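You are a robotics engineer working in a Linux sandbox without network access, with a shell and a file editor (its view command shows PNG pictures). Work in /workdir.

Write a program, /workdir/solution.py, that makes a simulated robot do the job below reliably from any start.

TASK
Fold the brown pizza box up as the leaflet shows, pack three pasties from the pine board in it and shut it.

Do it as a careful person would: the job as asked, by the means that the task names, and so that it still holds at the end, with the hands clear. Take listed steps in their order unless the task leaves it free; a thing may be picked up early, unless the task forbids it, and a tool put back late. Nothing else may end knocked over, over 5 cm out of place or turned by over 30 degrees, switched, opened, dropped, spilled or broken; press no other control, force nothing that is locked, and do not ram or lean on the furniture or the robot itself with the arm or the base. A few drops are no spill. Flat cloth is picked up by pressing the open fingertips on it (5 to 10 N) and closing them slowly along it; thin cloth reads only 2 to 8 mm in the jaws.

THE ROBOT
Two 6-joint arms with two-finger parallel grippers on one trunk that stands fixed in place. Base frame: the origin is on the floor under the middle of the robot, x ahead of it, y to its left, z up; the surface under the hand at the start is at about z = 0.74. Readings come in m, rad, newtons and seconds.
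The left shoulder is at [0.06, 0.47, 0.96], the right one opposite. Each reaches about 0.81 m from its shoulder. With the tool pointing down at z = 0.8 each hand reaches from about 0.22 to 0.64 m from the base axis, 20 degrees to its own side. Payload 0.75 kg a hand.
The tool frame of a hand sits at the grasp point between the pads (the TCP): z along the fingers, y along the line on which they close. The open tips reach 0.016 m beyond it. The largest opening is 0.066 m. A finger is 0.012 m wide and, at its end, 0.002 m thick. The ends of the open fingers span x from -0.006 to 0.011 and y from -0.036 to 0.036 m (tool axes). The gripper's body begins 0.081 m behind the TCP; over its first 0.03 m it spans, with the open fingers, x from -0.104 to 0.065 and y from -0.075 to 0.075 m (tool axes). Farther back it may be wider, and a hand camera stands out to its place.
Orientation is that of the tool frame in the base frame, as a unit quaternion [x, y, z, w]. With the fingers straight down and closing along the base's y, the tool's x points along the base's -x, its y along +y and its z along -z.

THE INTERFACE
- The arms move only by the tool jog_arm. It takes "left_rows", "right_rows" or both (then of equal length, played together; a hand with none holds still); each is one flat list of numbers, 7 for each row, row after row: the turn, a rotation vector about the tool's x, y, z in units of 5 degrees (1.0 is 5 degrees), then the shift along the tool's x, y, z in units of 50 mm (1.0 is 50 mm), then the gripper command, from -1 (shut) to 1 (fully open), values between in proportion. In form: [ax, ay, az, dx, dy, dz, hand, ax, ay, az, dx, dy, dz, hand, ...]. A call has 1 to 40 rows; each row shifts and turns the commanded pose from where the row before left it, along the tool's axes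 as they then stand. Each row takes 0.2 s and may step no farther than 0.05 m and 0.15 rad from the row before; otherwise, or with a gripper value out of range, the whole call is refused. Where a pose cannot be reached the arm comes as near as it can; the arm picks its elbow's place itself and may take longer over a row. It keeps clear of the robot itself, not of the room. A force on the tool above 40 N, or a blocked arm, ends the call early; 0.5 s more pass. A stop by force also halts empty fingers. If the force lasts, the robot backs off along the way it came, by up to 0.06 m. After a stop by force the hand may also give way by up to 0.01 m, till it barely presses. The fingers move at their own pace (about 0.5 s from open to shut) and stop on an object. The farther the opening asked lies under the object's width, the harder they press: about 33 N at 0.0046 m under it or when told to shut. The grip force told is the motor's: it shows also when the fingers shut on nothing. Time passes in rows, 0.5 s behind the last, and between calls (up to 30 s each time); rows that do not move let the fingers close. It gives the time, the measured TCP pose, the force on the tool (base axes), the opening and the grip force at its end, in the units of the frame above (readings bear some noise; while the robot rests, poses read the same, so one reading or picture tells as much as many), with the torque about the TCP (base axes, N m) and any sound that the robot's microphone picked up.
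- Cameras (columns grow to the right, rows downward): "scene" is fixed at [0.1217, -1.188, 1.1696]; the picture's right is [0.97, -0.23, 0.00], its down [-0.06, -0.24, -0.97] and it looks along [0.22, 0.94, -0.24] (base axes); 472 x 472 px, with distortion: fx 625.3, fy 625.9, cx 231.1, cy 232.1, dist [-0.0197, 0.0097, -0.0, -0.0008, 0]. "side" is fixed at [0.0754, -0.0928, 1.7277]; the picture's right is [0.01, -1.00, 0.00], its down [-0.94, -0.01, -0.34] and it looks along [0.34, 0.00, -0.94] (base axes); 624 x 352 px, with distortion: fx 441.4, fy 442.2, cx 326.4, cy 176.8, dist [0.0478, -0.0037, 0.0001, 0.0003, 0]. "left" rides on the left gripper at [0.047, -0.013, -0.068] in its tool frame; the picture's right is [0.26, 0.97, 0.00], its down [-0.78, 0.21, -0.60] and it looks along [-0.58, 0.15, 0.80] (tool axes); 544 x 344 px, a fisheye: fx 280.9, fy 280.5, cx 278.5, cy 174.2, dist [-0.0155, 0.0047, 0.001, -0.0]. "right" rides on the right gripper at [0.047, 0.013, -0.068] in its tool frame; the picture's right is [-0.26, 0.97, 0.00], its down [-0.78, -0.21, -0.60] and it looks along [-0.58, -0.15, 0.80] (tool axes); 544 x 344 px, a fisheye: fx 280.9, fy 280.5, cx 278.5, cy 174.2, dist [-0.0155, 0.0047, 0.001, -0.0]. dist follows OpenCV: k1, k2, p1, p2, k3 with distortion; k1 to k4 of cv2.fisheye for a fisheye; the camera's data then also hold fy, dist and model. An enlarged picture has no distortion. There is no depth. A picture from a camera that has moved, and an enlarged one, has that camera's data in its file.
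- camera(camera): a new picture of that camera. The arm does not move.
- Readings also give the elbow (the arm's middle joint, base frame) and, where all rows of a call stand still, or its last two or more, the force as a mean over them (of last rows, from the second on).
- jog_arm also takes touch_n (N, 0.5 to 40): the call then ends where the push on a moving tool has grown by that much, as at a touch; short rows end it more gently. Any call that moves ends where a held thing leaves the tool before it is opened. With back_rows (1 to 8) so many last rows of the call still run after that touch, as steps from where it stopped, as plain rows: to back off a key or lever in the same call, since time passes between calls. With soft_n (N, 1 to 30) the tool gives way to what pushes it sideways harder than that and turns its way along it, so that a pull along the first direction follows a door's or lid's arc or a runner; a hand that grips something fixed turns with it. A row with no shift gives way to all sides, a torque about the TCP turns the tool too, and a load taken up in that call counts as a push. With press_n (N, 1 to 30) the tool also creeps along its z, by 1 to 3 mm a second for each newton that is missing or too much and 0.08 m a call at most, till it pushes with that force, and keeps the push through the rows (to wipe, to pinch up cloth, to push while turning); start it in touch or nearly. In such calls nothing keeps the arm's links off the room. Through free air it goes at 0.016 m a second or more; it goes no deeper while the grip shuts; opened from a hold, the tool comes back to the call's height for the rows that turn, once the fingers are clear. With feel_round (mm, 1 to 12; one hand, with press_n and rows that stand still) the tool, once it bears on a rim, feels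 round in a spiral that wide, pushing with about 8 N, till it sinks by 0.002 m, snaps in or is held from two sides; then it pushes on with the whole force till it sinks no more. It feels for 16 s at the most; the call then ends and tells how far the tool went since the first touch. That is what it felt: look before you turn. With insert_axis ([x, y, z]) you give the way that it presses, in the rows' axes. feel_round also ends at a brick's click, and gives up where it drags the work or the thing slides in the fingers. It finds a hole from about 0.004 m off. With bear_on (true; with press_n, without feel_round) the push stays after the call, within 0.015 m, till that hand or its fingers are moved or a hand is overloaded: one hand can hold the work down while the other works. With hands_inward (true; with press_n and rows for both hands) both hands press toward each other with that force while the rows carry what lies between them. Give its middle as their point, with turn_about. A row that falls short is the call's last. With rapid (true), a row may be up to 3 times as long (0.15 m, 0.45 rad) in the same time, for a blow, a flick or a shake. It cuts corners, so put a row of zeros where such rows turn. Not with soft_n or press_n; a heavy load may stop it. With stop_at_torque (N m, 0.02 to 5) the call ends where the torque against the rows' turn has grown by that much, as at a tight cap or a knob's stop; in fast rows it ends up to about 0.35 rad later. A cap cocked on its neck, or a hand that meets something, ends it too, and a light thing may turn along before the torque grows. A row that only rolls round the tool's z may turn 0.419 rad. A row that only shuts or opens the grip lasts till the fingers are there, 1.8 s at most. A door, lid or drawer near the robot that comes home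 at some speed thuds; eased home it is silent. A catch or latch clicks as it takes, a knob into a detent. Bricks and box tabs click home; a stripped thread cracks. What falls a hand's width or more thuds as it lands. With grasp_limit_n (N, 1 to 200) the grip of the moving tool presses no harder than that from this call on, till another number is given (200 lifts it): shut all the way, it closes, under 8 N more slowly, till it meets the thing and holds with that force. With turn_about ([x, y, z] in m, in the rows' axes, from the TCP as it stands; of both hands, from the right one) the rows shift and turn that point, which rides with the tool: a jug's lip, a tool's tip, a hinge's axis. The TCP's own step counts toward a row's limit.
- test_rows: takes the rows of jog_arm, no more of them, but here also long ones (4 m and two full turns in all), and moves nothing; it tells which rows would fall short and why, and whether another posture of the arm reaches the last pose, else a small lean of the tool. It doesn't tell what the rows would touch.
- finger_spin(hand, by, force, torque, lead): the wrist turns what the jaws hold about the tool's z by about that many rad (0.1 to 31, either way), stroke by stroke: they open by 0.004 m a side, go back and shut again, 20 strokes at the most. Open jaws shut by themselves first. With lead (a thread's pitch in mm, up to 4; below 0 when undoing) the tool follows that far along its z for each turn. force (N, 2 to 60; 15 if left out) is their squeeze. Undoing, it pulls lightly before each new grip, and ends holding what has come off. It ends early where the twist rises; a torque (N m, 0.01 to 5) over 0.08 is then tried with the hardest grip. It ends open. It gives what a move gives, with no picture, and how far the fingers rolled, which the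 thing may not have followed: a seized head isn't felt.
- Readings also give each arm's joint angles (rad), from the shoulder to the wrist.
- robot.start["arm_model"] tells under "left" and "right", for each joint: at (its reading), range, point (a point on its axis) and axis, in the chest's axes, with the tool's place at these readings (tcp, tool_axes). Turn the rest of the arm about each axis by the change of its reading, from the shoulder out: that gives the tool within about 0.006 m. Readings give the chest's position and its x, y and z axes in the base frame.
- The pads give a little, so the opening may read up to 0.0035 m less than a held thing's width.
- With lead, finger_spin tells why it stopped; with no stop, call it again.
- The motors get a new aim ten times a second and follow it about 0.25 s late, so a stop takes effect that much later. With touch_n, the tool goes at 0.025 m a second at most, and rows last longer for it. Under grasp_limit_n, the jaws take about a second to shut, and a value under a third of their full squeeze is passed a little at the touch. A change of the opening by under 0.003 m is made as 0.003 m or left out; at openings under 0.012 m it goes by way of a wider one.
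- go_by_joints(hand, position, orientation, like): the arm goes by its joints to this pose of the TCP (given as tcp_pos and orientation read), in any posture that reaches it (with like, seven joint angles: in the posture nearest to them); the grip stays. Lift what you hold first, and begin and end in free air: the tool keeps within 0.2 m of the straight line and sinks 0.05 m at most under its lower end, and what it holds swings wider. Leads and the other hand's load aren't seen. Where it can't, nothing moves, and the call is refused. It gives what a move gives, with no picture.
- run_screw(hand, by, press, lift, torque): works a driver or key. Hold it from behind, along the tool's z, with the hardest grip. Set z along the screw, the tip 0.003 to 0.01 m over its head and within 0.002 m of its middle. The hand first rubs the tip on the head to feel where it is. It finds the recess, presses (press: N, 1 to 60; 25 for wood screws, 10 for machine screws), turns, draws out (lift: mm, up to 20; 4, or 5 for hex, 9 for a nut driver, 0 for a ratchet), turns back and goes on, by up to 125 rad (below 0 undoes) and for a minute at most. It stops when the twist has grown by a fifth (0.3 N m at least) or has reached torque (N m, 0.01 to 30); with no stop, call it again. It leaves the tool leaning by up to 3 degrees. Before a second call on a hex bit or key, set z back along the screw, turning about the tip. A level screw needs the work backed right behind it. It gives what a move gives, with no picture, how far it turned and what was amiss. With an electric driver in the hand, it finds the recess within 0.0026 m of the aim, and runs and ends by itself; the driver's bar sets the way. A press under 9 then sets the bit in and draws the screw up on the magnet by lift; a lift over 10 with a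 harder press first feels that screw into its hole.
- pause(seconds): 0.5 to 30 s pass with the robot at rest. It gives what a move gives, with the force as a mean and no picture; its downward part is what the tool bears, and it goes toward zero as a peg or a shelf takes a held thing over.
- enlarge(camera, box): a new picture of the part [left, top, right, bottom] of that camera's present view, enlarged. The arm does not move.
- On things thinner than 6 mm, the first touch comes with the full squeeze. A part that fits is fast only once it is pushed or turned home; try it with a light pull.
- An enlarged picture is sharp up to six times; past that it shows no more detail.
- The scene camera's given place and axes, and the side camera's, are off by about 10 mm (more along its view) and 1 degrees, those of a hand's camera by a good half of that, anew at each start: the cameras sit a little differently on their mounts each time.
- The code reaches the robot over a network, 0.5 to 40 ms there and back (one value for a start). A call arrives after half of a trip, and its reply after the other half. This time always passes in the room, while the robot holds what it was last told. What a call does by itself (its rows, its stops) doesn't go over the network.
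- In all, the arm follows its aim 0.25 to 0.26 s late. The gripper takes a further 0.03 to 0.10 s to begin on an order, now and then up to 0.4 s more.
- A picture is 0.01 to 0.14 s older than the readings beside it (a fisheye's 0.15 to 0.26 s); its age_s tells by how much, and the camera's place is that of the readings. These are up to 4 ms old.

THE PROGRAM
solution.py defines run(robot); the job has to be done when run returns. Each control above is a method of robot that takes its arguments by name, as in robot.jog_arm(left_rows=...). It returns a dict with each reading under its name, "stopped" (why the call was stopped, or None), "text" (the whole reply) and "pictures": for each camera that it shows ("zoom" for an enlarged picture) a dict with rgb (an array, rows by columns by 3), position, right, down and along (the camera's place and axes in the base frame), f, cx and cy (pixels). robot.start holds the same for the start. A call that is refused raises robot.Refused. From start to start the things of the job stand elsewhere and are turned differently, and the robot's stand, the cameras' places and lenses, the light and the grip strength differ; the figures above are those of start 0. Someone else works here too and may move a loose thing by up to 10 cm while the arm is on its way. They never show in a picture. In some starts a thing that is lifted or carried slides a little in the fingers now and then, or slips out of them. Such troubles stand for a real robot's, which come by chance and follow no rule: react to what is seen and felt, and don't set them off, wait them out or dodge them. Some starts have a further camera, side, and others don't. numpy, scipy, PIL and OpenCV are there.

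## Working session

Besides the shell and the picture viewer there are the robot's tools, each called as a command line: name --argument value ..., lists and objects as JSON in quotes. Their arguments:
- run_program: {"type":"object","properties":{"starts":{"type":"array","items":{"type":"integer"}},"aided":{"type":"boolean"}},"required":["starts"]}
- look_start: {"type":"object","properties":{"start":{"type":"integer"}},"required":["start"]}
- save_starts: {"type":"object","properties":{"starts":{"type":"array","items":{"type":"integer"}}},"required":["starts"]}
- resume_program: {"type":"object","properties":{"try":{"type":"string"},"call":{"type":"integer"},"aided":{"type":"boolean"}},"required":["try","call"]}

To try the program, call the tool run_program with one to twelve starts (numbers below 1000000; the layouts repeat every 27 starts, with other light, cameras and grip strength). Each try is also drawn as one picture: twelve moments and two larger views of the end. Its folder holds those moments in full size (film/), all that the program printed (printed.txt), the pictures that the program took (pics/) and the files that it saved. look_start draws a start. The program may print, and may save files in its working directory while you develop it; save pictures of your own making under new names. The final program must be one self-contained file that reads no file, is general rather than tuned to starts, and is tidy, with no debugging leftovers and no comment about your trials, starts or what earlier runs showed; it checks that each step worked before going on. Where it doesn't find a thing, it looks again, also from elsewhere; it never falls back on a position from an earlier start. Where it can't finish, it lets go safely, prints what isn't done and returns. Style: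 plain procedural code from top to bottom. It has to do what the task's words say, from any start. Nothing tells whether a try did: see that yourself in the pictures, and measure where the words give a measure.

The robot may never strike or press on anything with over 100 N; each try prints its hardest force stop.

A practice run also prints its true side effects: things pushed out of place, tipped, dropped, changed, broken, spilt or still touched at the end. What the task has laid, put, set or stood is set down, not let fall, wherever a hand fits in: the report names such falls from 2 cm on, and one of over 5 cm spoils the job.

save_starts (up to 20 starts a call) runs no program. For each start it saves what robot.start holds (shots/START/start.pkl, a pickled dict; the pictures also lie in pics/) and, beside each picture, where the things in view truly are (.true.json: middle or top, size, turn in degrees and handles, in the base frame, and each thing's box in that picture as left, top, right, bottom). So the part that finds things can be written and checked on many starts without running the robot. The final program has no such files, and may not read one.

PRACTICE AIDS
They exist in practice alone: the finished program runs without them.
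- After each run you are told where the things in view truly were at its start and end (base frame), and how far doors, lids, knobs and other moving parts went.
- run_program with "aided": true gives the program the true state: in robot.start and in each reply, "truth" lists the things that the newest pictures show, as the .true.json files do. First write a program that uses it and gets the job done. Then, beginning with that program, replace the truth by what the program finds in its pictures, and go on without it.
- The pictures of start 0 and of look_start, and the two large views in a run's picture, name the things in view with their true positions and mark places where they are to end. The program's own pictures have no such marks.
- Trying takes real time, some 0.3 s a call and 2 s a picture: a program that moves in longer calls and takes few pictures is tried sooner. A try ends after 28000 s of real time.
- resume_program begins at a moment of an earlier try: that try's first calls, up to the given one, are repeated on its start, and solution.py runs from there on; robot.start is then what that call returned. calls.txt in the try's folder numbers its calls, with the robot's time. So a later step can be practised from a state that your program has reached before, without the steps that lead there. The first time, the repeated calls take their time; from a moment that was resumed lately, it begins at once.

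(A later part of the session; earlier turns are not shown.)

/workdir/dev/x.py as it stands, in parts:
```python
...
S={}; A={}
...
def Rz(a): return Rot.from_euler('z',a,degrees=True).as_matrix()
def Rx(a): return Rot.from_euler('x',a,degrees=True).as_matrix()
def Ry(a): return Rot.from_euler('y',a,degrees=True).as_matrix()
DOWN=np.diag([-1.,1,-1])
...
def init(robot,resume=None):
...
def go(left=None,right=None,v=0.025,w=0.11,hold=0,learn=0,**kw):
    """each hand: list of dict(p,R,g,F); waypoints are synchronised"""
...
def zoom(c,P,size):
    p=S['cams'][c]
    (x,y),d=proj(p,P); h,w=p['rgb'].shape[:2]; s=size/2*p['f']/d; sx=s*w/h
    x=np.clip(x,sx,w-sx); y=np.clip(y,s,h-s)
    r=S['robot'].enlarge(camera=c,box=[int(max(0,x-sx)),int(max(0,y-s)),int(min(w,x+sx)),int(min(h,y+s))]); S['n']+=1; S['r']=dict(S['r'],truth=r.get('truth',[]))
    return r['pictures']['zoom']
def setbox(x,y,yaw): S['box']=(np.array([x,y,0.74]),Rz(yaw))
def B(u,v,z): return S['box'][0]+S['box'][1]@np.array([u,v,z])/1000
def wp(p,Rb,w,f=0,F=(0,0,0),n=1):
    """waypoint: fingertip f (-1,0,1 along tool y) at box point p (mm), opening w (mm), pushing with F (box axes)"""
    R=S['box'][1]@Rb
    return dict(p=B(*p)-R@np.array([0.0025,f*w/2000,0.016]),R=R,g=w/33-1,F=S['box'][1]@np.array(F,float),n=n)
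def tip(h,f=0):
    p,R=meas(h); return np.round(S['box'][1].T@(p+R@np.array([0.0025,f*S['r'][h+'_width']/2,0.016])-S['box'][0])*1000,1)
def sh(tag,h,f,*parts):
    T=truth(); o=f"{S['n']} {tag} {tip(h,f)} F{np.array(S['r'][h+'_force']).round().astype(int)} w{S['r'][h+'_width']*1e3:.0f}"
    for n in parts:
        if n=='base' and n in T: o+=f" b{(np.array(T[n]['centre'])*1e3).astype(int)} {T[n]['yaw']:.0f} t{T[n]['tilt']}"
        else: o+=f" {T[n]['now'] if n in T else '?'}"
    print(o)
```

View /workdir/t.png

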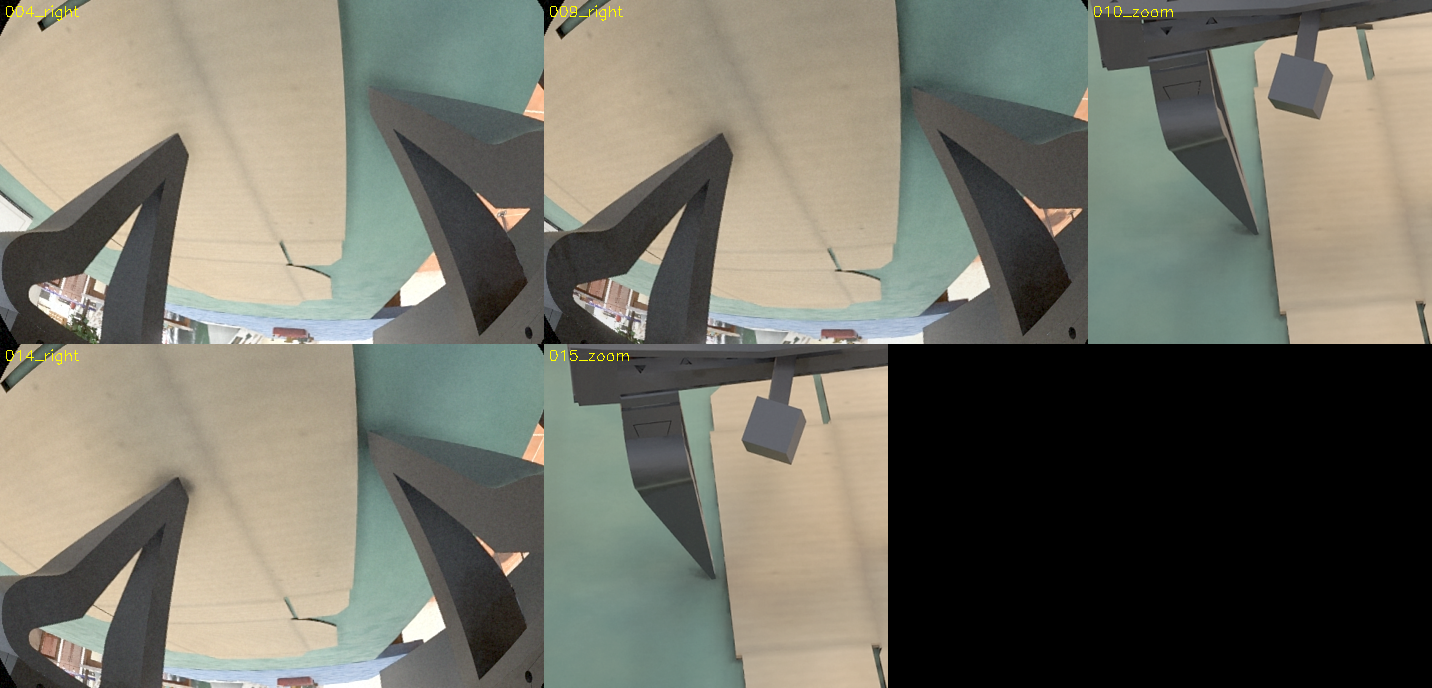

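```bash
cd /workdir; ls; ls dev runs; cat dev/x.py; cat solution.py; cat dev/kin.py
```

```text
dev
leaf.png
m_scene0.png
m_scene1.png
m_scene2.png
m_side0.png
m_side1.png
m_side2.png
pics
runs
shots
solution.py
start0
summ.py
t.png
tops0.png
tops1.png
dev:
__pycache__
cam.py
geo.py
kin.py
mont.py
sysid.py
sysid2.py
sysid3.py
tops.py
true_poses.npy
x.py

runs:
003_start7
004_start8
005_start8
006_start8
007_start8
008_start8
009_start8
010_start8
011_start12
011_start8
012_start8
013_start8
014_start8
015_start8
# experiment helpers
import numpy as np, time, pickle, os, copy, sys
sys.path.insert(0,'/workdir/dev')
from scipy.spatial.transform import Rotation as Rot
from kin import *
np.set_printoptions(linewidth=200,suppress=True,precision=1)
S={}; A={}
H=('left','right')
KP=np.array([50,265,227,20,50,10.])
def Rz(a): return Rot.from_euler('z',a,degrees=True).as_matrix()
def Rx(a): return Rot.from_euler('x',a,degrees=True).as_matrix()
def Ry(a): return Rot.from_euler('y',a,degrees=True).as_matrix()
DOWN=np.diag([-1.,1,-1])
def meas(h):
    r=S['r']; return np.array(r[h+'_tcp_pos']),Rot.from_quat(r[h+'_orientation']).as_matrix()
def qmeas(h): return ik(h,*meas(h),np.array(S['r'][h+'_joint angles'])[J6])[0]
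def init(robot,resume=None):
    S['robot']=robot; S['r']=robot.start; S['log']=[]; S['n']=0
    if resume:
        st=pickle.load(open('/workdir/shots/%d/start.pkl'%(int(resume[0].split('start')[1].split('_')[0])),'rb'))
        L=pickle.load(open('/workdir/runs/%s/log.pkl'%resume[0],'rb'))
        e=[e for e in L if e['n']<=resume[1]][-1]; A.update(copy.deepcopy(e['A'])); S['n']=resume[1]; S['log']=[x for x in L if x['n']<=resume[1]]
        S['r']=dict(e['r'],**robot.start); S['cams']=st['pictures']; load_arm(st); return
    load_arm(robot.start); S['cams']=robot.start['pictures']
    for h in H:
        p,R=meas(h); q=qmeas(h)
        A[h]=dict(p=p,R=R,q=q,z=np.zeros(6),bias=np.zeros(6),F=np.zeros(3),g=1.0,cmd=None)
        A[h]['cmd']=(p,DOWN); A[h]['bias']=ik(h,p,DOWN,q)[0]-q-ff(h,q,np.zeros(6),np.zeros(3))
def ff(h,q,z,F):
    p,R,J,pt=fk(h,q,True); rr=np.hypot(*(pt[4,:2]-pt[1,:2]))-0.45; re=np.hypot(*(pt[4,:2]-pt[2,:2]))-0.25
    band=np.array([1.8,13+26*rr,6.5+10*re,2.5,2.5,2.5])*1e-3
    sag=np.array([0,-19-50*rr,-7-40*re,0,0,0])*1e-3
    return z*band+sag+J[:3].T@F/KP
def go(left=None,right=None,v=0.025,w=0.11,hold=0,learn=0,**kw):
    """each hand: list of dict(p,R,g,F); waypoints are synchronised"""
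    W={h:p for h,p in (('left',left),('right',right)) if p}
    n=max(len(p) for p in W.values())
    cur={h:copy.deepcopy(A[h]) for h in W}; rows={h:[] for h in W}; states={h:[] for h in W}
    for i in range(n):
        tg={h:{**{k:cur[h][k] for k in 'pRgF'},**p[min(i,len(p)-1)]} for h,p in W.items()}
        k=max(1,*[int(np.ceil(max(np.linalg.norm(tg[h]['p']-cur[h]['p'])/v,Rot.from_matrix(cur[h]['R'].T@tg[h]['R']).magnitude()/w,tg[h].get('n',1))-1e-9)) for h in W])
        a0={h:dict(cur[h]) for h in W}
        for j in range(k):
            t=(j+1)/k; new={}
            for h in W:
                a=dict(cur[h]); b=a0[h]; c=tg[h]
                a['p']=b['p']+t*(c['p']-b['p']); a['R']=b['R']@Rot.from_rotvec(t*Rot.from_matrix(b['R'].T@c['R']).as_rotvec()).as_matrix()
                a['g']=b['g']+t*(c['g']-b['g']); a['F']=b['F']+t*(np.array(c['F'],float)-b['F'])
                q,err=ik(h,a['p'],a['R'],a['q'])
                if err>1e-4 or (q<ARM[h]['lim'][:,0]).any() or (q>ARM[h]['lim'][:,1]).any(): raise ValueError(f"{h} cannot reach {a['p']*1000} {q} {err}")
                a['z']=np.clip(a['z']+(q-a['q'])/0.001,-1,1); a['q']=q
                a['cmd']=fk(h,q+ff(h,q,a['z'],a['F'])+a['bias'])[:2]; new[h]=a
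            st={h:(Rot.from_matrix(cur[h]['cmd'][1].T@new[h]['cmd'][1]).as_rotvec(),new[h]['cmd'][0]-cur[h]['cmd'][0]) for h in W}
            m=max(int(np.ceil(max(np.linalg.norm(st[h][0])/0.148,np.linalg.norm(st[h][1])/0.049,1e-9))) for h in W)
            for h in W:
                p,R=cur[h]['cmd']
                for _ in range(m):
                    rows[h].append([*(st[h][0]/m/np.radians(5)),*(R.T@st[h][1]/m/0.05),float(np.clip(new[h]['g'],-1,1))])
                    p=p+st[h][1]/m; R=R@Rot.from_rotvec(st[h][0]/m).as_matrix(); states[h].append(dict(new[h],cmd=(p,R)))
                cur[h]=new[h]
    for h in W:
        rows[h]+=[[0]*6+[rows[h][-1][6]]]*hold; states[h]+=[cur[h]]*hold
    N=len(next(iter(rows.values())))
    for a in range(0,N,40):
        r=S['robot'].jog_arm(**{h+'_rows':[float(x) for q in rows[h][a:a+40] for x in q] for h in W},**kw)
        S['r']=r; S['n']+=1
        for h in W: A[h]=states[h][min(a+40,N)-1]
        if learn and a+40>=N:
            for h in W: A[h]['bias']=A[h]['bias']+learn*(A[h]['q']-qmeas(h))
        S['log'].append(dict(r={k:x for k,x in r.items() if k!='pictures'},A=copy.deepcopy(A),n=S['n']))
        pickle.dump(S['log'],open('log.pkl','wb'))
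        extra=[l for l in r['text'].split('\n') if not l.startswith(('left_','right_','chest','time_s','left joints allow','right joints allow'))]
        if extra: print('  !!',extra)
        if r['stopped']: raise RuntimeError(r['stopped'])
    return r
def truth():
    return {(t['name'][16:] or 'base') if 'pizza' in t['name'] else t['name']:t for t in S['r'].get('truth',[])}
def pic(c):
    r=S['robot'].camera(camera=c); S['n']+=1; S['r']=dict(S['r'],truth=r.get('truth',[])); return r['pictures'][c]
def proj(p,P):
    q=np.array([p['right'],p['down'],p['along']])@(np.array(P)-p['position']); return np.array([p['cx']+p['f']*q[0]/q[2],p['cy']+p['f']*q[1]/q[2]]),q[2]
def zoom(c,P,size):
    p=S['cams'][c]
    (x,y),d=proj(p,P); h,w=p['rgb'].shape[:2]; s=size/2*p['f']/d; sx=s*w/h
    x=np.clip(x,sx,w-sx); y=np.clip(y,s,h-s)
    r=S['robot'].enlarge(camera=c,box=[int(max(0,x-sx)),int(max(0,y-s)),int(min(w,x+sx)),int(min(h,y+s))]); S['n']+=1; S['r']=dict(S['r'],truth=r.get('truth',[]))
    return r['pictures']['zoom']
def setbox(x,y,yaw): S['box']=(np.array([x,y,0.74]),Rz(yaw))
def B(u,v,z): return S['box'][0]+S['box'][1]@np.array([u,v,z])/1000
def wp(p,Rb,w,f=0,F=(0,0,0),n=1):
    """waypoint: fingertip f (-1,0,1 along tool y) at box point p (mm), opening w (mm), pushing with F (box axes)"""
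    R=S['box'][1]@Rb
    return dict(p=B(*p)-R@np.array([0.0025,f*w/2000,0.016]),R=R,g=w/33-1,F=S['box'][1]@np.array(F,float),n=n)
def tip(h,f=0):
    p,R=meas(h); return np.round(S['box'][1].T@(p+R@np.array([0.0025,f*S['r'][h+'_width']/2,0.016])-S['box'][0])*1000,1)
def sh(tag,h,f,*parts):
    T=truth(); o=f"{S['n']} {tag} {tip(h,f)} F{np.array(S['r'][h+'_force']).round().astype(int)} w{S['r'][h+'_width']*1e3:.0f}"
    for n in parts:
        if n=='base' and n in T: o+=f" b{(np.array(T[n]['centre'])*1e3).astype(int)} {T[n]['yaw']:.0f} t{T[n]['tilt']}"
        else: o+=f" {T[n]['now'] if n in T else '?'}"
    print(o)
exec(open('/workdir/dev/x.py').read())
def run(robot):
    init(robot); setbox(0.404,0.031,1)
    R0=Rx(15)@Rz(90)@DOWN      # tool y = -u ; outer finger is +1
    P=('left side','base')
    def T(t): return Ry(-t)@R0
    go(left=[wp((-100,330,250),DOWN,66)],right=[wp((-75,-150,200),T(8),66,-1),wp((-75,-30,100),T(8),66,-1),wp((-75,-30,30),T(8),66,-1)],learn=1)
    go(right=[wp((-75,-30,20),T(8),66,-1)],learn=1,v=0.01); pic('right')
    go(right=[wp((-140.4,-30,1.5),T(8),66,1),wp((-140.4,-30,1.5),T(8),66,1,F=(0,0,-18),n=3)],v=0.005)
    for t in (8,6,4,2,0,-2):
        go(right=[wp((-140.4,-30,1.5),T(t),66,1,F=(0,0,-18))]); sh(f't{t}','right',1); print('    A',tip('right',-1),S['r']['right_moment'])
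        if t in (4,0): pic('right'); zoom('scene',B(-110,-30,10),0.12)
import numpy as np, pickle
from scipy.spatial.transform import Rotation as Rot
J6=[0,1,3,4,5,6]
ARM={}
def load_arm(start):
    for h,m in start['arm_model'].items():
        ax=np.array(m['axis'])[J6]; ax/=np.linalg.norm(ax,axis=1)[:,None]
        U,_,Vt=np.linalg.svd(np.array(m['tool_axes']).T)
        c=np.array([0,0,0.96])
        ARM[h]=dict(at=np.array(m['at'])[J6],lim=np.array(m['range'])[J6],pt=np.array(m['point'])[J6]+c,ax=ax,p=np.array(m['tcp'])+c,R=U@Vt)
def rod(a,t):
    K=np.array([[0,-a[2],a[1]],[a[2],0,-a[0]],[-a[1],a[0],0]]); return np.eye(3)+np.sin(t)*K+(1-np.cos(t))*K@K
def fk(h,q,full=False):
    A=ARM[h]; R=np.eye(3); t=np.zeros(3); ax=[]; pt=[]
    for i in range(6):
        ax.append(R@A['ax'][i]); pt.append(R@A['pt'][i]+t)
        Ri=rod(A['ax'][i],q[i]-A['at'][i]); t=t+R@(A['pt'][i]-Ri@A['pt'][i]); R=R@Ri
    p=R@A['p']+t; ax=np.array(ax); pt=np.array(pt)
    J=np.vstack([np.cross(ax,p-pt).T,ax.T])
    return (p,R@A['R'],J,pt) if full else (p,R@A['R'],J)
def ik(h,p,R,q):
    q=np.array(q,float)
    for i in range(60):
        p0,R0,J=fk(h,q); e=np.r_[p-p0,Rot.from_matrix(R@R0.T).as_rotvec()]
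        if np.abs(e).max()<1e-6: break
        d=np.linalg.solve(J.T@J+1e-6*np.eye(6),J.T@e); q=q+d*min(1,0.3/np.abs(d).max())
    return q,np.abs(e).max()
```

```bash
cd /workdir; cat dev/cam.py; cat dev/mont.py; cat runs/015_start8/calls.txt; tail -40 runs/015_start8/printed.txt
```

```text
import numpy as np, cv2, json, pickle
def project(p, P):
    P=np.asarray(P,float)
    R=np.array([p['right'],p['down'],p['along']],float)
    q=(P-np.asarray(p['position'],float))@R.T
    f=p['f']; fy=p.get('fy',f); d=p.get('dist'); m=p.get('model')
    if m=='fisheye':
        r=np.hypot(q[...,0],q[...,1]); th=np.arctan2(r,q[...,2]); t2=th*th
        s=th*(1+t2*(d[0]+t2*(d[1]+t2*(d[2]+t2*d[3]))))/np.maximum(r,1e-9)
        x=q[...,0]*s; y=q[...,1]*s
    else:
        z=np.maximum(q[...,2],1e-3); x=q[...,0]/z; y=q[...,1]/z
        if d is not None:
            r2=x*x+y*y; k=1+r2*(d[0]+r2*(d[1]+r2*d[4]))
            x,y=x*k+2*d[2]*x*y+d[3]*(r2+2*x*x), y*k+d[2]*(r2+2*y*y)+2*d[3]*x*y
    return np.stack([p['cx']+f*x,p['cy']+fy*y],-1)
def load(path):
    j=json.load(open(path+'.json')); j['rgb']=cv2.imread(path+'.png')[:,:,::-1].copy(); return j
def top(p, c, yaw, ur, vr, res, z=0.743):
    u=np.arange(ur[0],ur[1],res); v=np.arange(vr[0],vr[1],res)
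    V,U=np.meshgrid(v[::-1],u[::-1])
    cs,sn=np.cos(yaw),np.sin(yaw)
    P=np.stack([c[0]+cs*U-sn*V,c[1]+sn*U+cs*V,np.full_like(U,z)],-1)
    m=project(p,P).astype(np.float32)
    return cv2.remap(p['rgb'],m[...,0],m[...,1],cv2.INTER_LINEAR)
import sys,glob,cv2,numpy as np
def mont(files,cols,out='t.png',h=None,gain=1.0):
    ims=[cv2.imread(f) for f in files]
    h=h or max(i.shape[0] for i in ims)
    ims=[cv2.resize(i,(int(i.shape[1]*h/i.shape[0]),h),interpolation=cv2.INTER_AREA if i.shape[0]>h else cv2.INTER_CUBIC) for i in ims]
    for i,f in zip(ims,files):
        i[:]=(255*(i/255.)**(1/gain)).astype(np.uint8); cv2.putText(i,f.split('/')[-1][:-4],(4,16),0,0.5,(0,255,255),1)
    rows=[np.hstack(ims[i:i+cols]) for i in range(0,len(ims),cols)]
    W=max(r.shape[1] for r in rows)
    cv2.imwrite(out,np.vstack([np.pad(r,((0,0),(0,W-r.shape[1]),(0,0))) for r in rows]))
if __name__=='__main__':
    run=sorted(glob.glob('runs/%s*'%sys.argv[1]))[-1] if sys.argv[1]!='last' else sorted(glob.glob('runs/*'))[-1]
    fs=[f for f in sorted(glob.glob(run+'/pics/*%s.png'%sys.argv[2])) if '/000_' not in f]
    if len(sys.argv)>6: fs=eval('fs[%s]'%sys.argv[6])
    mont(fs,int(sys.argv[3]),h=int(sys.argv[4]) if len(sys.argv)>4 else None,gain=float(sys.argv[5]) if len(sys.argv)>5 else 1.3)
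1 5.7 s jog_arm
2 6.4 s jog_arm
3 6.4 s camera
4 8.0 s jog_arm
5 8.7 s jog_arm
6 9.5 s jog_arm
7 10.2 s jog_arm
8 10.2 s camera
9 10.3 s enlarge
10 11.0 s jog_arm
11 11.8 s jog_arm
12 11.8 s camera
13 11.8 s enlarge
14 12.6 s jog_arm
5 t8 [-140.3  -30.5    2.3] F[ 0 -1 24] w66
    A [-75.3 -31.4  10.7] [-0.28, 0.76, 0.12]
6 t6 [-140.4  -30.4    2.3] F[-4 -7 22] w66
    A [-74.8 -31.2   8.8] [-0.09, 0.61, 0.06]
7 t4 [-140.7  -30.2    2.6] F[-4 -5 22] w66
    A [-74.9 -30.8   7. ] [-0.02, 0.62, 0.06]
10 t2 [-140.9  -29.9    2.5] F[-3 -5 22] w66
    A [-75.  -30.5   4.5] [-0.02, 0.6, 0.07]
11 t0 [-140.5  -30.2    2.9] F[-5 -8 23] w66
    A [-74.9 -30.4   3.2] [0.04, -0.68, -0.3]
14 t-2 [-140.   -31.2    5. ] F[ -9 -14  28] w65
    A [-74.9 -30.1   3.2] [-0.05, -0.92, -0.3]
```

View /workdir/leaf.png

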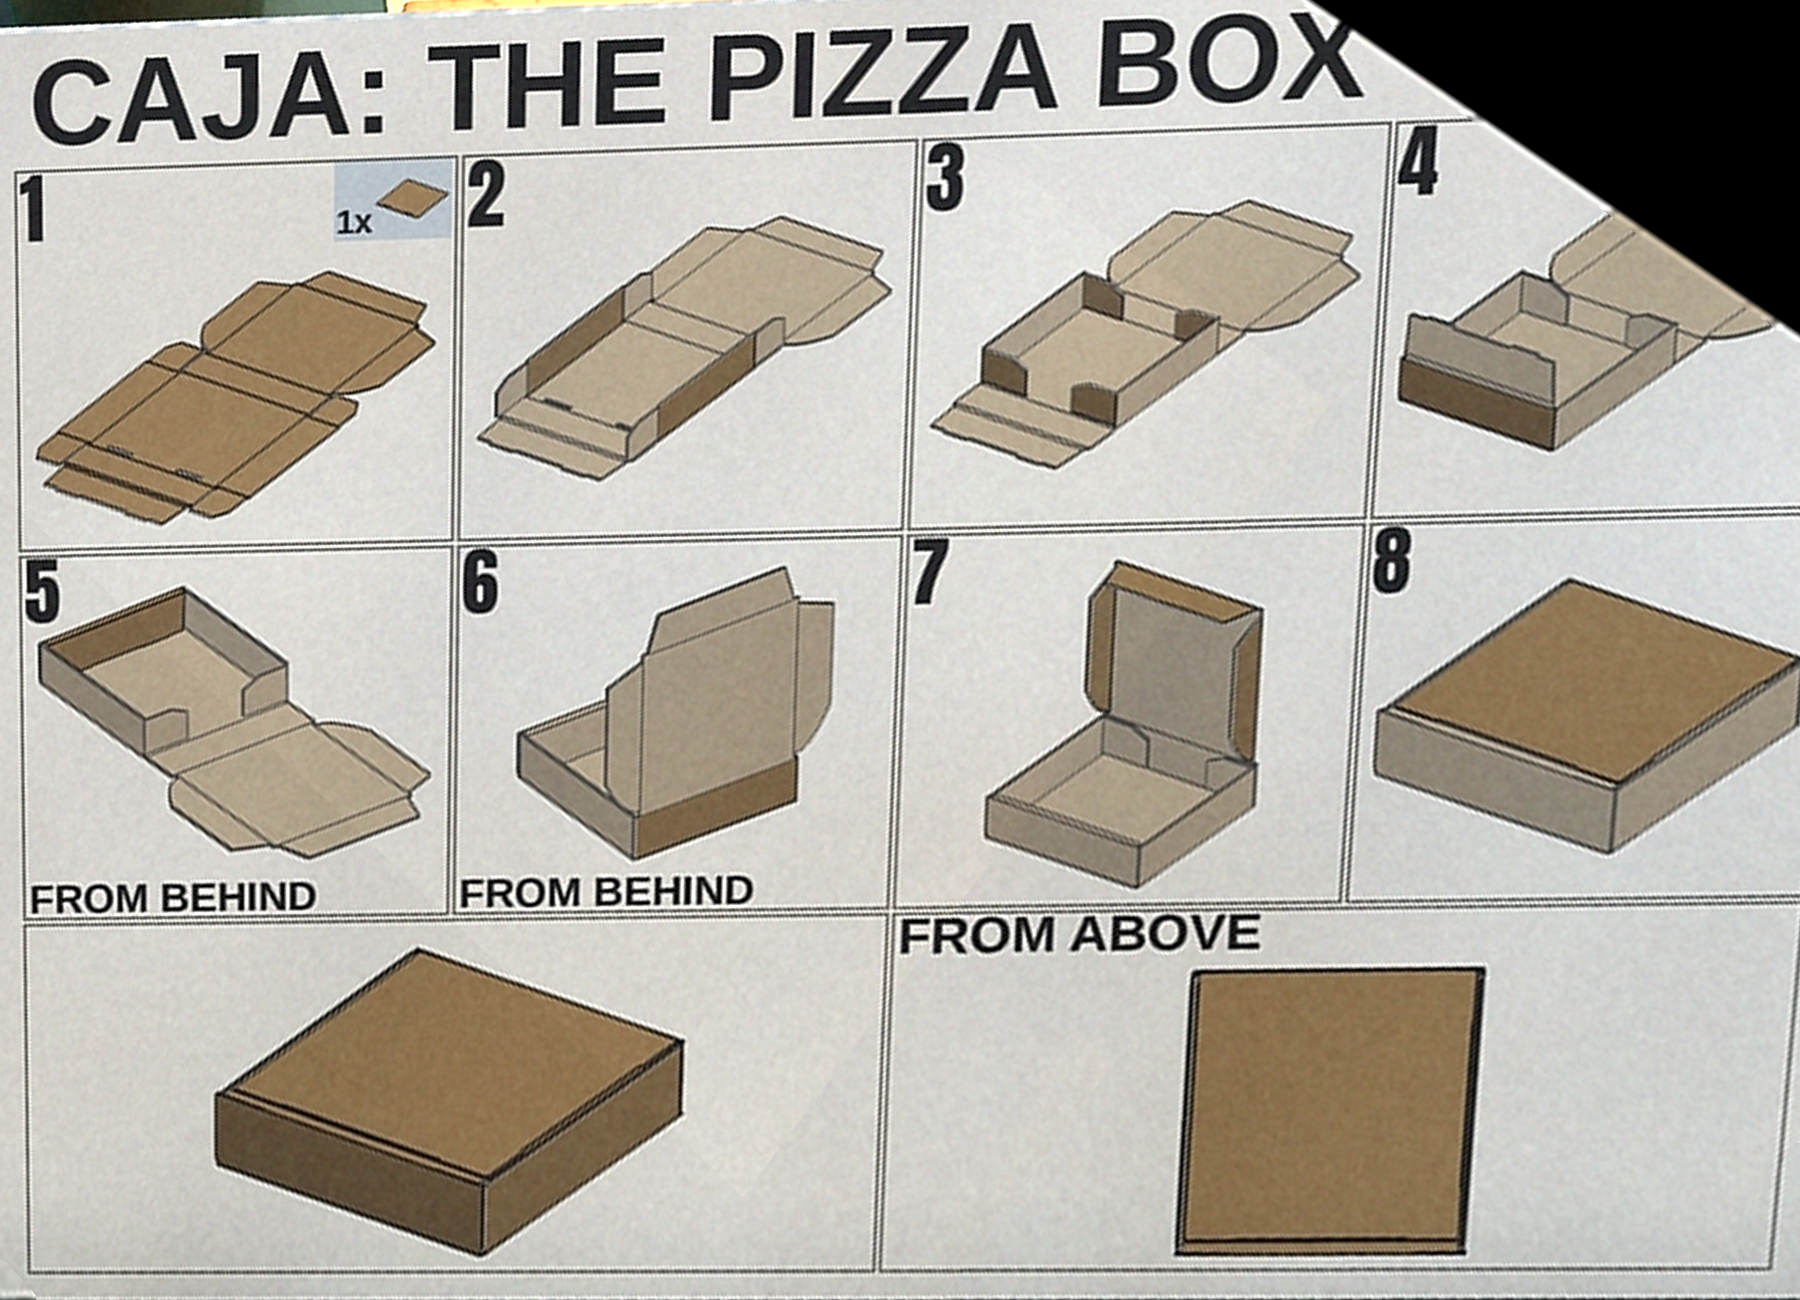

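```bash
cd /workdir; cat > solution.py <<'E'
exec(open('/workdir/dev/x.py').read())
def run(robot):
    init(robot,('015_start8',11)); setbox(0.404,0.031,1)
    R0=Rx(15)@Rz(90)@DOWN      # tool y = -u ; outer finger is +1
    P=('left side','base')
    def T(t): return Ry(-t)@R0
    F=(0,0,-18)
    go(right=[wp((-75,-30,2.5),T(0),66,-1,F=F)])
    go(right=[wp((-75,-30,2.5),T(0),62,-1,F=F),wp((-75,-30,2.5),T(0),56,-1,F=F)],hold=3,grasp_limit_n=12)
    zoom('scene',B(-110,-30,10),0.12); sh('sq','right',-1,*P); print(tip('right',1),S['r']['right_finger_force'])
    for t in (3,6,10,15,20,30,40,50):
        w=max(8,S['r']['right_width']*1000)
        a=wp((-75,-30,2.5),T(-t),w,-1,F=F); a['g']=(w-8)/33-1
        go(right=[a],w=0.05)
        zoom('scene',B(-110,-30,10),0.12); sh(f't{t}','right',-1,*P); print('    B',tip('right',1),S['r']['right_finger_force'])
E
```

```text
(no output)
```

resume_program --try "015_start8" --call 11 --aided true

```text
start 8: the program crashed; ended at 23 s after 17 calls; force stops 0; side effects: oven box is still touched; picture: runs/016_start8/film.png
truly, at the start (base frame, m): brown pizza box middle [0.404, 0.031, 0.741], turned 1.0 degrees; pasty middle [0.43, -0.31, 0.764], turned -107.0 degrees; brown pizza box inside top [0.404, 0.033, 0.743], turned 1.0 degrees; pasty middle [0.508, -0.326, 0.764], turned -99.0 degrees; pasty middle [0.352, -0.294, 0.764], turned -96.0 degrees; brown pizza box left side middle [0.289, 0.029, 0.741], turned to 0.0 degrees (shut 90.0, open 0.0); brown pizza box left front ear middle [0.291, -0.093, 0.741], turned to -0.0 degrees (shut 90.0, open 0.0); brown pizza box left back ear middle [0.287, 0.149, 0.741], turned to 0.0 degrees (shut 90.0, open 0.0); pine board middle [0.43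, -0.31, 0.746], turned -102.0 degrees; brown pizza box front wall middle [0.406, -0.09, 0.741], turned to -0.0 degrees (shut 90.0, open 0.0); brown pizza box back wall middle [0.402, 0.152, 0.741], turned to -0.0 degrees (shut 90.0, open 0.0); brown pizza box wall top middle [0.407, -0.117, 0.741], turned to -0.0 degrees (shut 90.0, open 0.0); brown pizza box inner wall middle [0.407, -0.144, 0.741], turned to 0.0 degrees (shut 90.0, open 0.0); brown pizza box right side middle [0.52, 0.033, 0.741], turned to 0.0 degrees (shut 90.0, open 0.0); brown pizza box left lid wing middle [0.294, 0.269, 0.741], turned to 0.0 degrees (shut 90.0, open 0.0); brown pizza box right front ear middle [0.522, -0.089, 0.741], turned to -0.0 degrees (shut 90.0, open 0.0)
truly, at the end (base frame, m): brown pizza box middle [0.403, 0.031, 0.741], turned 1.0 degrees; pasty middle [0.43, -0.31, 0.764], turned -107.0 degrees; brown pizza box inside top [0.403, 0.033, 0.743], turned 1.0 degrees; pasty middle [0.508, -0.326, 0.764], turned -99.0 degrees; pasty middle [0.352, -0.294, 0.764], turned -96.0 degrees; brown pizza box left side middle [0.287, 0.029, 0.742], turned to 0.2 degrees (shut 90.0, open 0.0); brown pizza box left front ear middle [0.29, -0.093, 0.742], turned to 0.0 degrees (shut 90.0, open 0.0); brown pizza box front wall middle [0.405, -0.09, 0.742], turned to 0.0 degrees (shut 90.0, open 0.0); brown pizza box wall top middle [0.406, -0.117, 0.742], turned to -0.0 degrees (shut 90.0, open 0.0); brown pizza box left back ear middle [0.286, 0.149, 0.742], turned to 0.0 degrees (shut 90.0, open 0.0); brown pizza box back wall middle [0.401, 0.152, 0.741], turned to 0.0 degrees (shut 90.0, open 0.0); brown pizza box inner wall middle [0.406, -0.144, 0.742], turned to -0.0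 degrees (shut 90.0, open 0.0); brown pizza box right side middle [0.519, 0.033, 0.742], turned to 0.0 degrees (shut 90.0, open 0.0); brown pizza box right front ear middle [0.521, -0.089, 0.742], turned to -0.0 degrees (shut 90.0, open 0.0); brown pizza box right back ear middle [0.517, 0.153, 0.742], turned to 0.1 degrees (shut 90.0, open 0.0); brown pizza box left lid wing middle [0.293, 0.269, 0.742], turned to 0.0 degrees (shut 90.0, open 0.0)
truly, parts that move: brown pizza box left side turns from 90 (shut) to 0 (open) degrees: 0 at the start, 0 to 12 on the way, 0.2 at the end; brown pizza box left front ear turns from 90 (shut) to 0 (open) degrees: -0 at the start, -0 to -0 on the way, 0 at the end; brown pizza box left back ear turns from 90 (shut) to 0 (open) degrees: 0 at the start, 0 to 0 on the way, 0 at the end; brown pizza box front wall turns from 90 (shut) to 0 (open) degrees: -0 at the start, -0 to -0 on the way, 0 at the end; brown pizza box back wall turns from 90 (shut) to 0 (open) degrees: -0 at the start, -0 to 0.1 on the way, 0 at the end; brown pizza box wall top turns from 90 (shut) to 0 (open) degrees: -0 at the start, -0 to -0 on the way, -0 at the end; brown pizza box inner wall turns from 90 (shut) to 0 (open) degrees: 0 at the start, 0 to 0 on the way, -0 at the end; brown pizza box right side turns from 90 (shut) to 0 (open) degrees: 0 at the start, 0 to 0 on the way, 0 at the end
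14 sq [-76.  -30.4   3.2] F[ -8 -11  24] w61 0.5 b[403  31 741] 1 t0
[-137.2  -31.8    3.2] 9.5
16 t3 [-76.  -30.3   3.2] F[-6 -9 25] w61 3.7 b[404  31 741] 1 t0
    B [-137.   -31.7    5.8] 9.8
18 t6 [-76.1 -29.9   3.8] F[ -8 -10  24] w61 7.5 b[404  31 741] 1 t0
    B [-136.8  -31.2    9.5] 9.5
20 t10 [-76.3 -29.5   4.1] F[-6 -7 24] w61 12.0 b[404  31 741] 1 t0
    B [-136.3  -31.    13.6] 9.7
22 t15 [-76.1 -28.9   4.8] F[-5 -4 20] w52 0.2 b[404  31 741] 1 t0
    B [-127.1  -30.6   16.5] 0.1
24 t20 [-76.8 -28.4   5.6] F[-7 -7 24] w43 0.2 b[403  31 741] 1 t0
    B [-117.8  -29.9   18.4] 0.1
26 t30 [-76.6 -27.8   6.7] F[-8 -6 25] w33 0.2 b[403  31 741] 1 t0
    B [-106.3  -28.7   21.4] 0.1
28 t40 [-75.8 -27.5   7.7] F[-10  -7  29] w25 0.2 b[403  31 741] 1 t0
    B [-95.7 -27.8  22.2] 0.0
Traceback (most recent call last):
  File "solution.py", line 14, in run
    go(right=[a],w=0.05)
    ~~^^^^^^^^^^^^^^^^^^
  File "<string>", line 50, in go
ValueError: right cannot reach [330.6  -2.  763.9] [ 0.8  1.2  0.7  0.7  1.6 -0.8] 3.812107227108008e-10
```

```bash
cd /workdir; ls runs/012_start8; for r in 010 012 013 014; do echo == $r; cat runs/${r}_start8/solution.py 2>/dev/null | tail -22; tail -14 runs/${r}_start8/printed.txt | cut -c1-150; done; python3 dev/mont.py last zoom 4 330 1.3
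```

```text
calls.txt
film
film.png
log.pkl
pics
printed.txt
solution.py
== 010
exec(open('/workdir/dev/x.py').read())
def run(robot):
    init(robot); setbox(0.404,0.031,1)
    rng=np.random.default_rng(0)
    go(left=[((0.36,0.2,0.92),Rx(-15)@DOWN)],right=[((0.36,-0.2,0.92),Rx(15)@DOWN)])
    for i in range(45):
        if i%3==0:
            c={h:np.array([rng.uniform(0.28,0.46),s*rng.uniform(0.12,0.3),rng.uniform(0.83,0.95)]) for h,s in (('left',1),('right',-1))}
            R={h:Rx(-s*rng.uniform(10,35))@Ry(rng.uniform(-20,5))@Rz(rng.uniform(-30,30))@DOWN for h,s in (('left',1),('right',-1))}
            go(**{h:[(c[h],R[h])] for h in H},hold=2)
        else:
            go(**{h:[(c[h]+rng.normal(0,0.012,3),Rot.from_rotvec(rng.normal(0,0.03,3)).as_matrix()@R[h])] for h in H},v=0.01,hold=2)
== 012
    RL=Rx(-28)@DOWN
    R0=Rx(15)@Rz(-90)@DOWN      # tool y = +u
    P=('left side','base')
    RR=Ry(-12)@R0
    go(left=[wp((40,20,150),RL,0),wp((40,-25,30),RL,0)],right=[wp((-145,-150,200),RR,66,-1),wp((-145,-30,100),RR,66,-1),wp((-145,-30,30),RR,66,-1)],learn=1)
    sh('L','left',0); sh('R','right',-1)
    go(left=[wp((40,-25,14),RL,0)],right=[wp((-143,-30,12),RR,66,-1)],learn=1,v=0.01)
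    sh('L','left',0); sh('R','right',-1)
    go(left=[wp((40,-25,4.5),RL,0),wp((40,-25,4.5),RL,0,F=(0,0,-25),n=3)],right=[wp((-143,-30,1.5),RR,66,-1),wp((-143,-30,1.5),RR,66,-1,F=(0,0,-2))],v=0.005)
    sh('L','left',0); sh('R','right',-1,*P)
    go(right=[wp((-131,-30,1.5),RR,66,-1,F=(0,0,-2))],v=0.005); sh('slide','right',-1,*P)
    go(left=[wp((40,-25,4.5),RL,0,F=(-8,0,-25),n=3)],right=[wp((-131,-30,1.5),RR,66,-1,F=(12,0,-2),n=3)],v=0.005); sh('push','right',-1,*P)
    pic('right')
    for u,z,F in ((-131,5,12),(-130,10,10),(-128,16,5),(-120,26,2),(-110,34,0)):
        go(right=[wp((u,-30,z),RR,66,-1,F=(F,0,0))],v=0.01); sh(f'{u},{z}','right',-1,*P)
        if z in(10,26): pic('right')
    for u,z in ((-92,36),(-84,32)):
        go(right=[wp((u,-30,z),RR,66,-1)],v=0.005); sh(f'{u},{z}','right',-1,*P)
    for u in (-80,-70):
        go(right=[wp((u,-30,30),RR,66,-1)],v=0.01); sh(f'push {u}','right',-1,*P)
        go(right=[wp((-125,-30,36),RR,66,-1)],v=0.01); sh(f'back','right',-1,*P)
    pic('right')
3 R [-140.9  -27.5    1.7] F[-2 -1  4] w66 0.0 b[404  31 741] 1 t0
4 slide [-140.4  -27.3    1.8] F[-7 -9  8] w66 0.0 b[404  31 741] 1 t0
5 push [-134.5  -26.7    1.5] F[-22  -5  12] w66 -0.0 b[404  31 741] 1 t0
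7 -131,5 [-134.6  -26.8    1.5] F[-19   2  -4] w66 0.0 b[404  31 741] 1 t0
8 -130,10 [-134.5  -26.9    4.6] F[-17   2  -6] w66 3.7 b[404  31 741] 1 t0
10 -128,16 [-134.3  -27.6   10.1] F[-8  4 -6] w66 9.9 b[404  31 741] 1 t0
11 -120,26 [-108.2  -33.6   25.8] F[ 0  0 -5] w66 0.0 b[404  31 741] 1 t0
13 -110,34 [-108.9  -29.3   32.4] F[-1 -1 -4] w66 0.0 b[404  31 741] 1 t0
14 -92,36 [-91.4 -29.3  35.4] F[-4 -6  1] w66 0.0 b[404  31 741] 1 t0
15 -84,32 [-83.3 -29.2  31.2] F[-4 -6  2] w66 0.0 b[404  31 741] 1 t0
16 push -80 [-79.6 -30.1  28.9] F[-4 -7  2] w66 0.0 b[404  31 741] 1 t0
17 back [-124.   -28.7   34.7] F[ 4  8 -3] w66 0.0 b[404  31 741] 1 t0
18 push -70 [-68.2 -30.4  29.4] F[-4 -6  2] w66 0.0 b[403  31 741] 1 t0
19 back [-123.5  -28.7   35. ] F[ 3  8 -4] w66 0.0 b[403  31 741] 1 t0
== 013
exec(open('/workdir/dev/x.py').read())
def run(robot):
    init(robot,('012_start8',7)); setbox(0.404,0.031,1)
    RL=Rx(-28)@DOWN
    R0=Rx(15)@Rz(-90)@DOWN      # tool y = +u
    P=('left side','base')
    RR=Ry(-12)@R0
    def arc(a,F=12,r=46):
        c,s=np.cos(np.radians(a)),np.sin(np.radians(a))
        return wp((-86.5-r*c,-28,2+r*s),RR,66,-1,F=(F*c,0,-F*s))
    for a in range(15,121,15):
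        go(right=[arc(a-10),arc(a-5),arc(a)],v=0.01); sh(f'{a}','right',-1,*P)
        if a in(30,60,90,120): pic('right')
        if truth()['left side']['now']<a-25: break
    go(right=[wp((-110,-28,70),RR,66,-1),wp((-150,-28,70),RR,66,-1)]); pic('right'); sh('rel','right',-1,*P)
    go(right=[wp((-145,-28,20),RR,66,-1)]); sh('down','right',-1,*P)
    for u in (-95,-85,-75,-65,-55):
        go(right=[wp((u,-30,25),RR,66,-1)],v=0.01); sh(f'push {u}','right',-1,*P)
        go(right=[wp((-115,-30,25),RR,66,-1)],v=0.01); sh(f'back','right',-1,*P)
    pic('right')
    S['r']=robot.pause(seconds=20); sh(f'wait','right',-1,*P)
9 30 [-69.4 -60.3  19.7] F[ 2 -1 -5] w66 0.0 b[404  31 741] 1 t0
12 rel [-149.5  -25.9   70.3] F[ 4  8 -2] w66 0.0 b[404  31 741] 1 t0
13 down [-144.7  -27.2   19.8] F[0 0 2] w66 0.0 b[404  31 741] 1 t0
14 push -95 [-93.5 -28.8  24.9] F[-5 -6  2] w66 0.0 b[404  31 741] 1 t0
15 back [-113.9  -28.    23.7] F[ 5  7 -4] w66 0.0 b[404  31 741] 1 t0
16 push -85 [-83.1 -29.2  24.3] F[-4 -6  2] w66 0.0 b[403  31 741] 1 t0
17 back [-114.   -28.5   24.2] F[ 4  7 -4] w66 0.0 b[403  31 741] 1 t0
18 push -75 [-73.3 -30.   25.1] F[-5 -7  1] w66 0.0 b[403  31 741] 1 t0
19 back [-114.1  -28.    23.8] F[ 4  8 -4] w66 0.0 b[403  31 741] 1 t0
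20 push -65 [-64.5 -28.7  24.6] F[-5 -7  1] w66 0.0 b[403  31 741] 1 t0
21 back [-114.5  -27.6   23.9] F[ 5  8 -3] w66 0.0 b[403  31 741] 1 t0
22 push -55 [-59.6 -26.7  25.8] F[ -9 -12   3] w65 0.0 b[403  31 741] 1 t0
23 back [-114.5  -27.7   24.5] F[ 4  8 -3] w66 0.0 b[403  31 741] 1 t0
24 wait [-114.9  -27.3   27.9] F[ 1  2 -2] w66 0.0 b[402  31 741] 1 t0
== 014
exec(open('/workdir/dev/x.py').read())
def run(robot):
    init(robot,('012_start8',7)); setbox(0.404,0.031,1)
    RL=Rx(-28)@DOWN
    R0=Rx(15)@Rz(-90)@DOWN      # tool y = +u
    P=('left side','base')
    RR=Ry(-12)@R0
    def arc(a,F=13,r=46):
        c,s=np.cos(np.radians(a)),np.sin(np.radians(a))
        return wp((-86.5-r*c,-28,2+r*s),RR,66,-1,F=(F*c,0,-F*s*0.7))
    last=0
    for a in range(5,121,5):
        go(right=[arc(a)],v=0.01); sh(f'{a}','right',-1,*P)
        if a%15==0: pic('right')
        if truth()['left side']['now']<last-5: break
        last=truth()['left side']['now']
    pic('right')
8 5 [-134.7  -27.     1.7] F[-20  -1  -3] w66 0.2 b[404  31 741] 1 t0
9 10 [-134.6  -26.9    3. ] F[-20   3  -6] w66 1.9 b[404  31 741] 1 t0
  !! ['stops so far: 1', 'stopped in row 1 (right hand): the arm was blocked (hand on something outside); the commanded pose is now the measured one']
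Traceback (most recent call last):
  File "solution.py", line 13, in run
    go(right=[arc(a)],v=0.01); sh(f'{a}','right',-1,*P)
    ~~^^^^^^^^^^^^^^^^^^^^^^^
  File "<string>", line 74, in go
RuntimeError: stopped in row 1 (right hand): the arm was blocked (hand on something outside); the commanded pose is now the measured one
```

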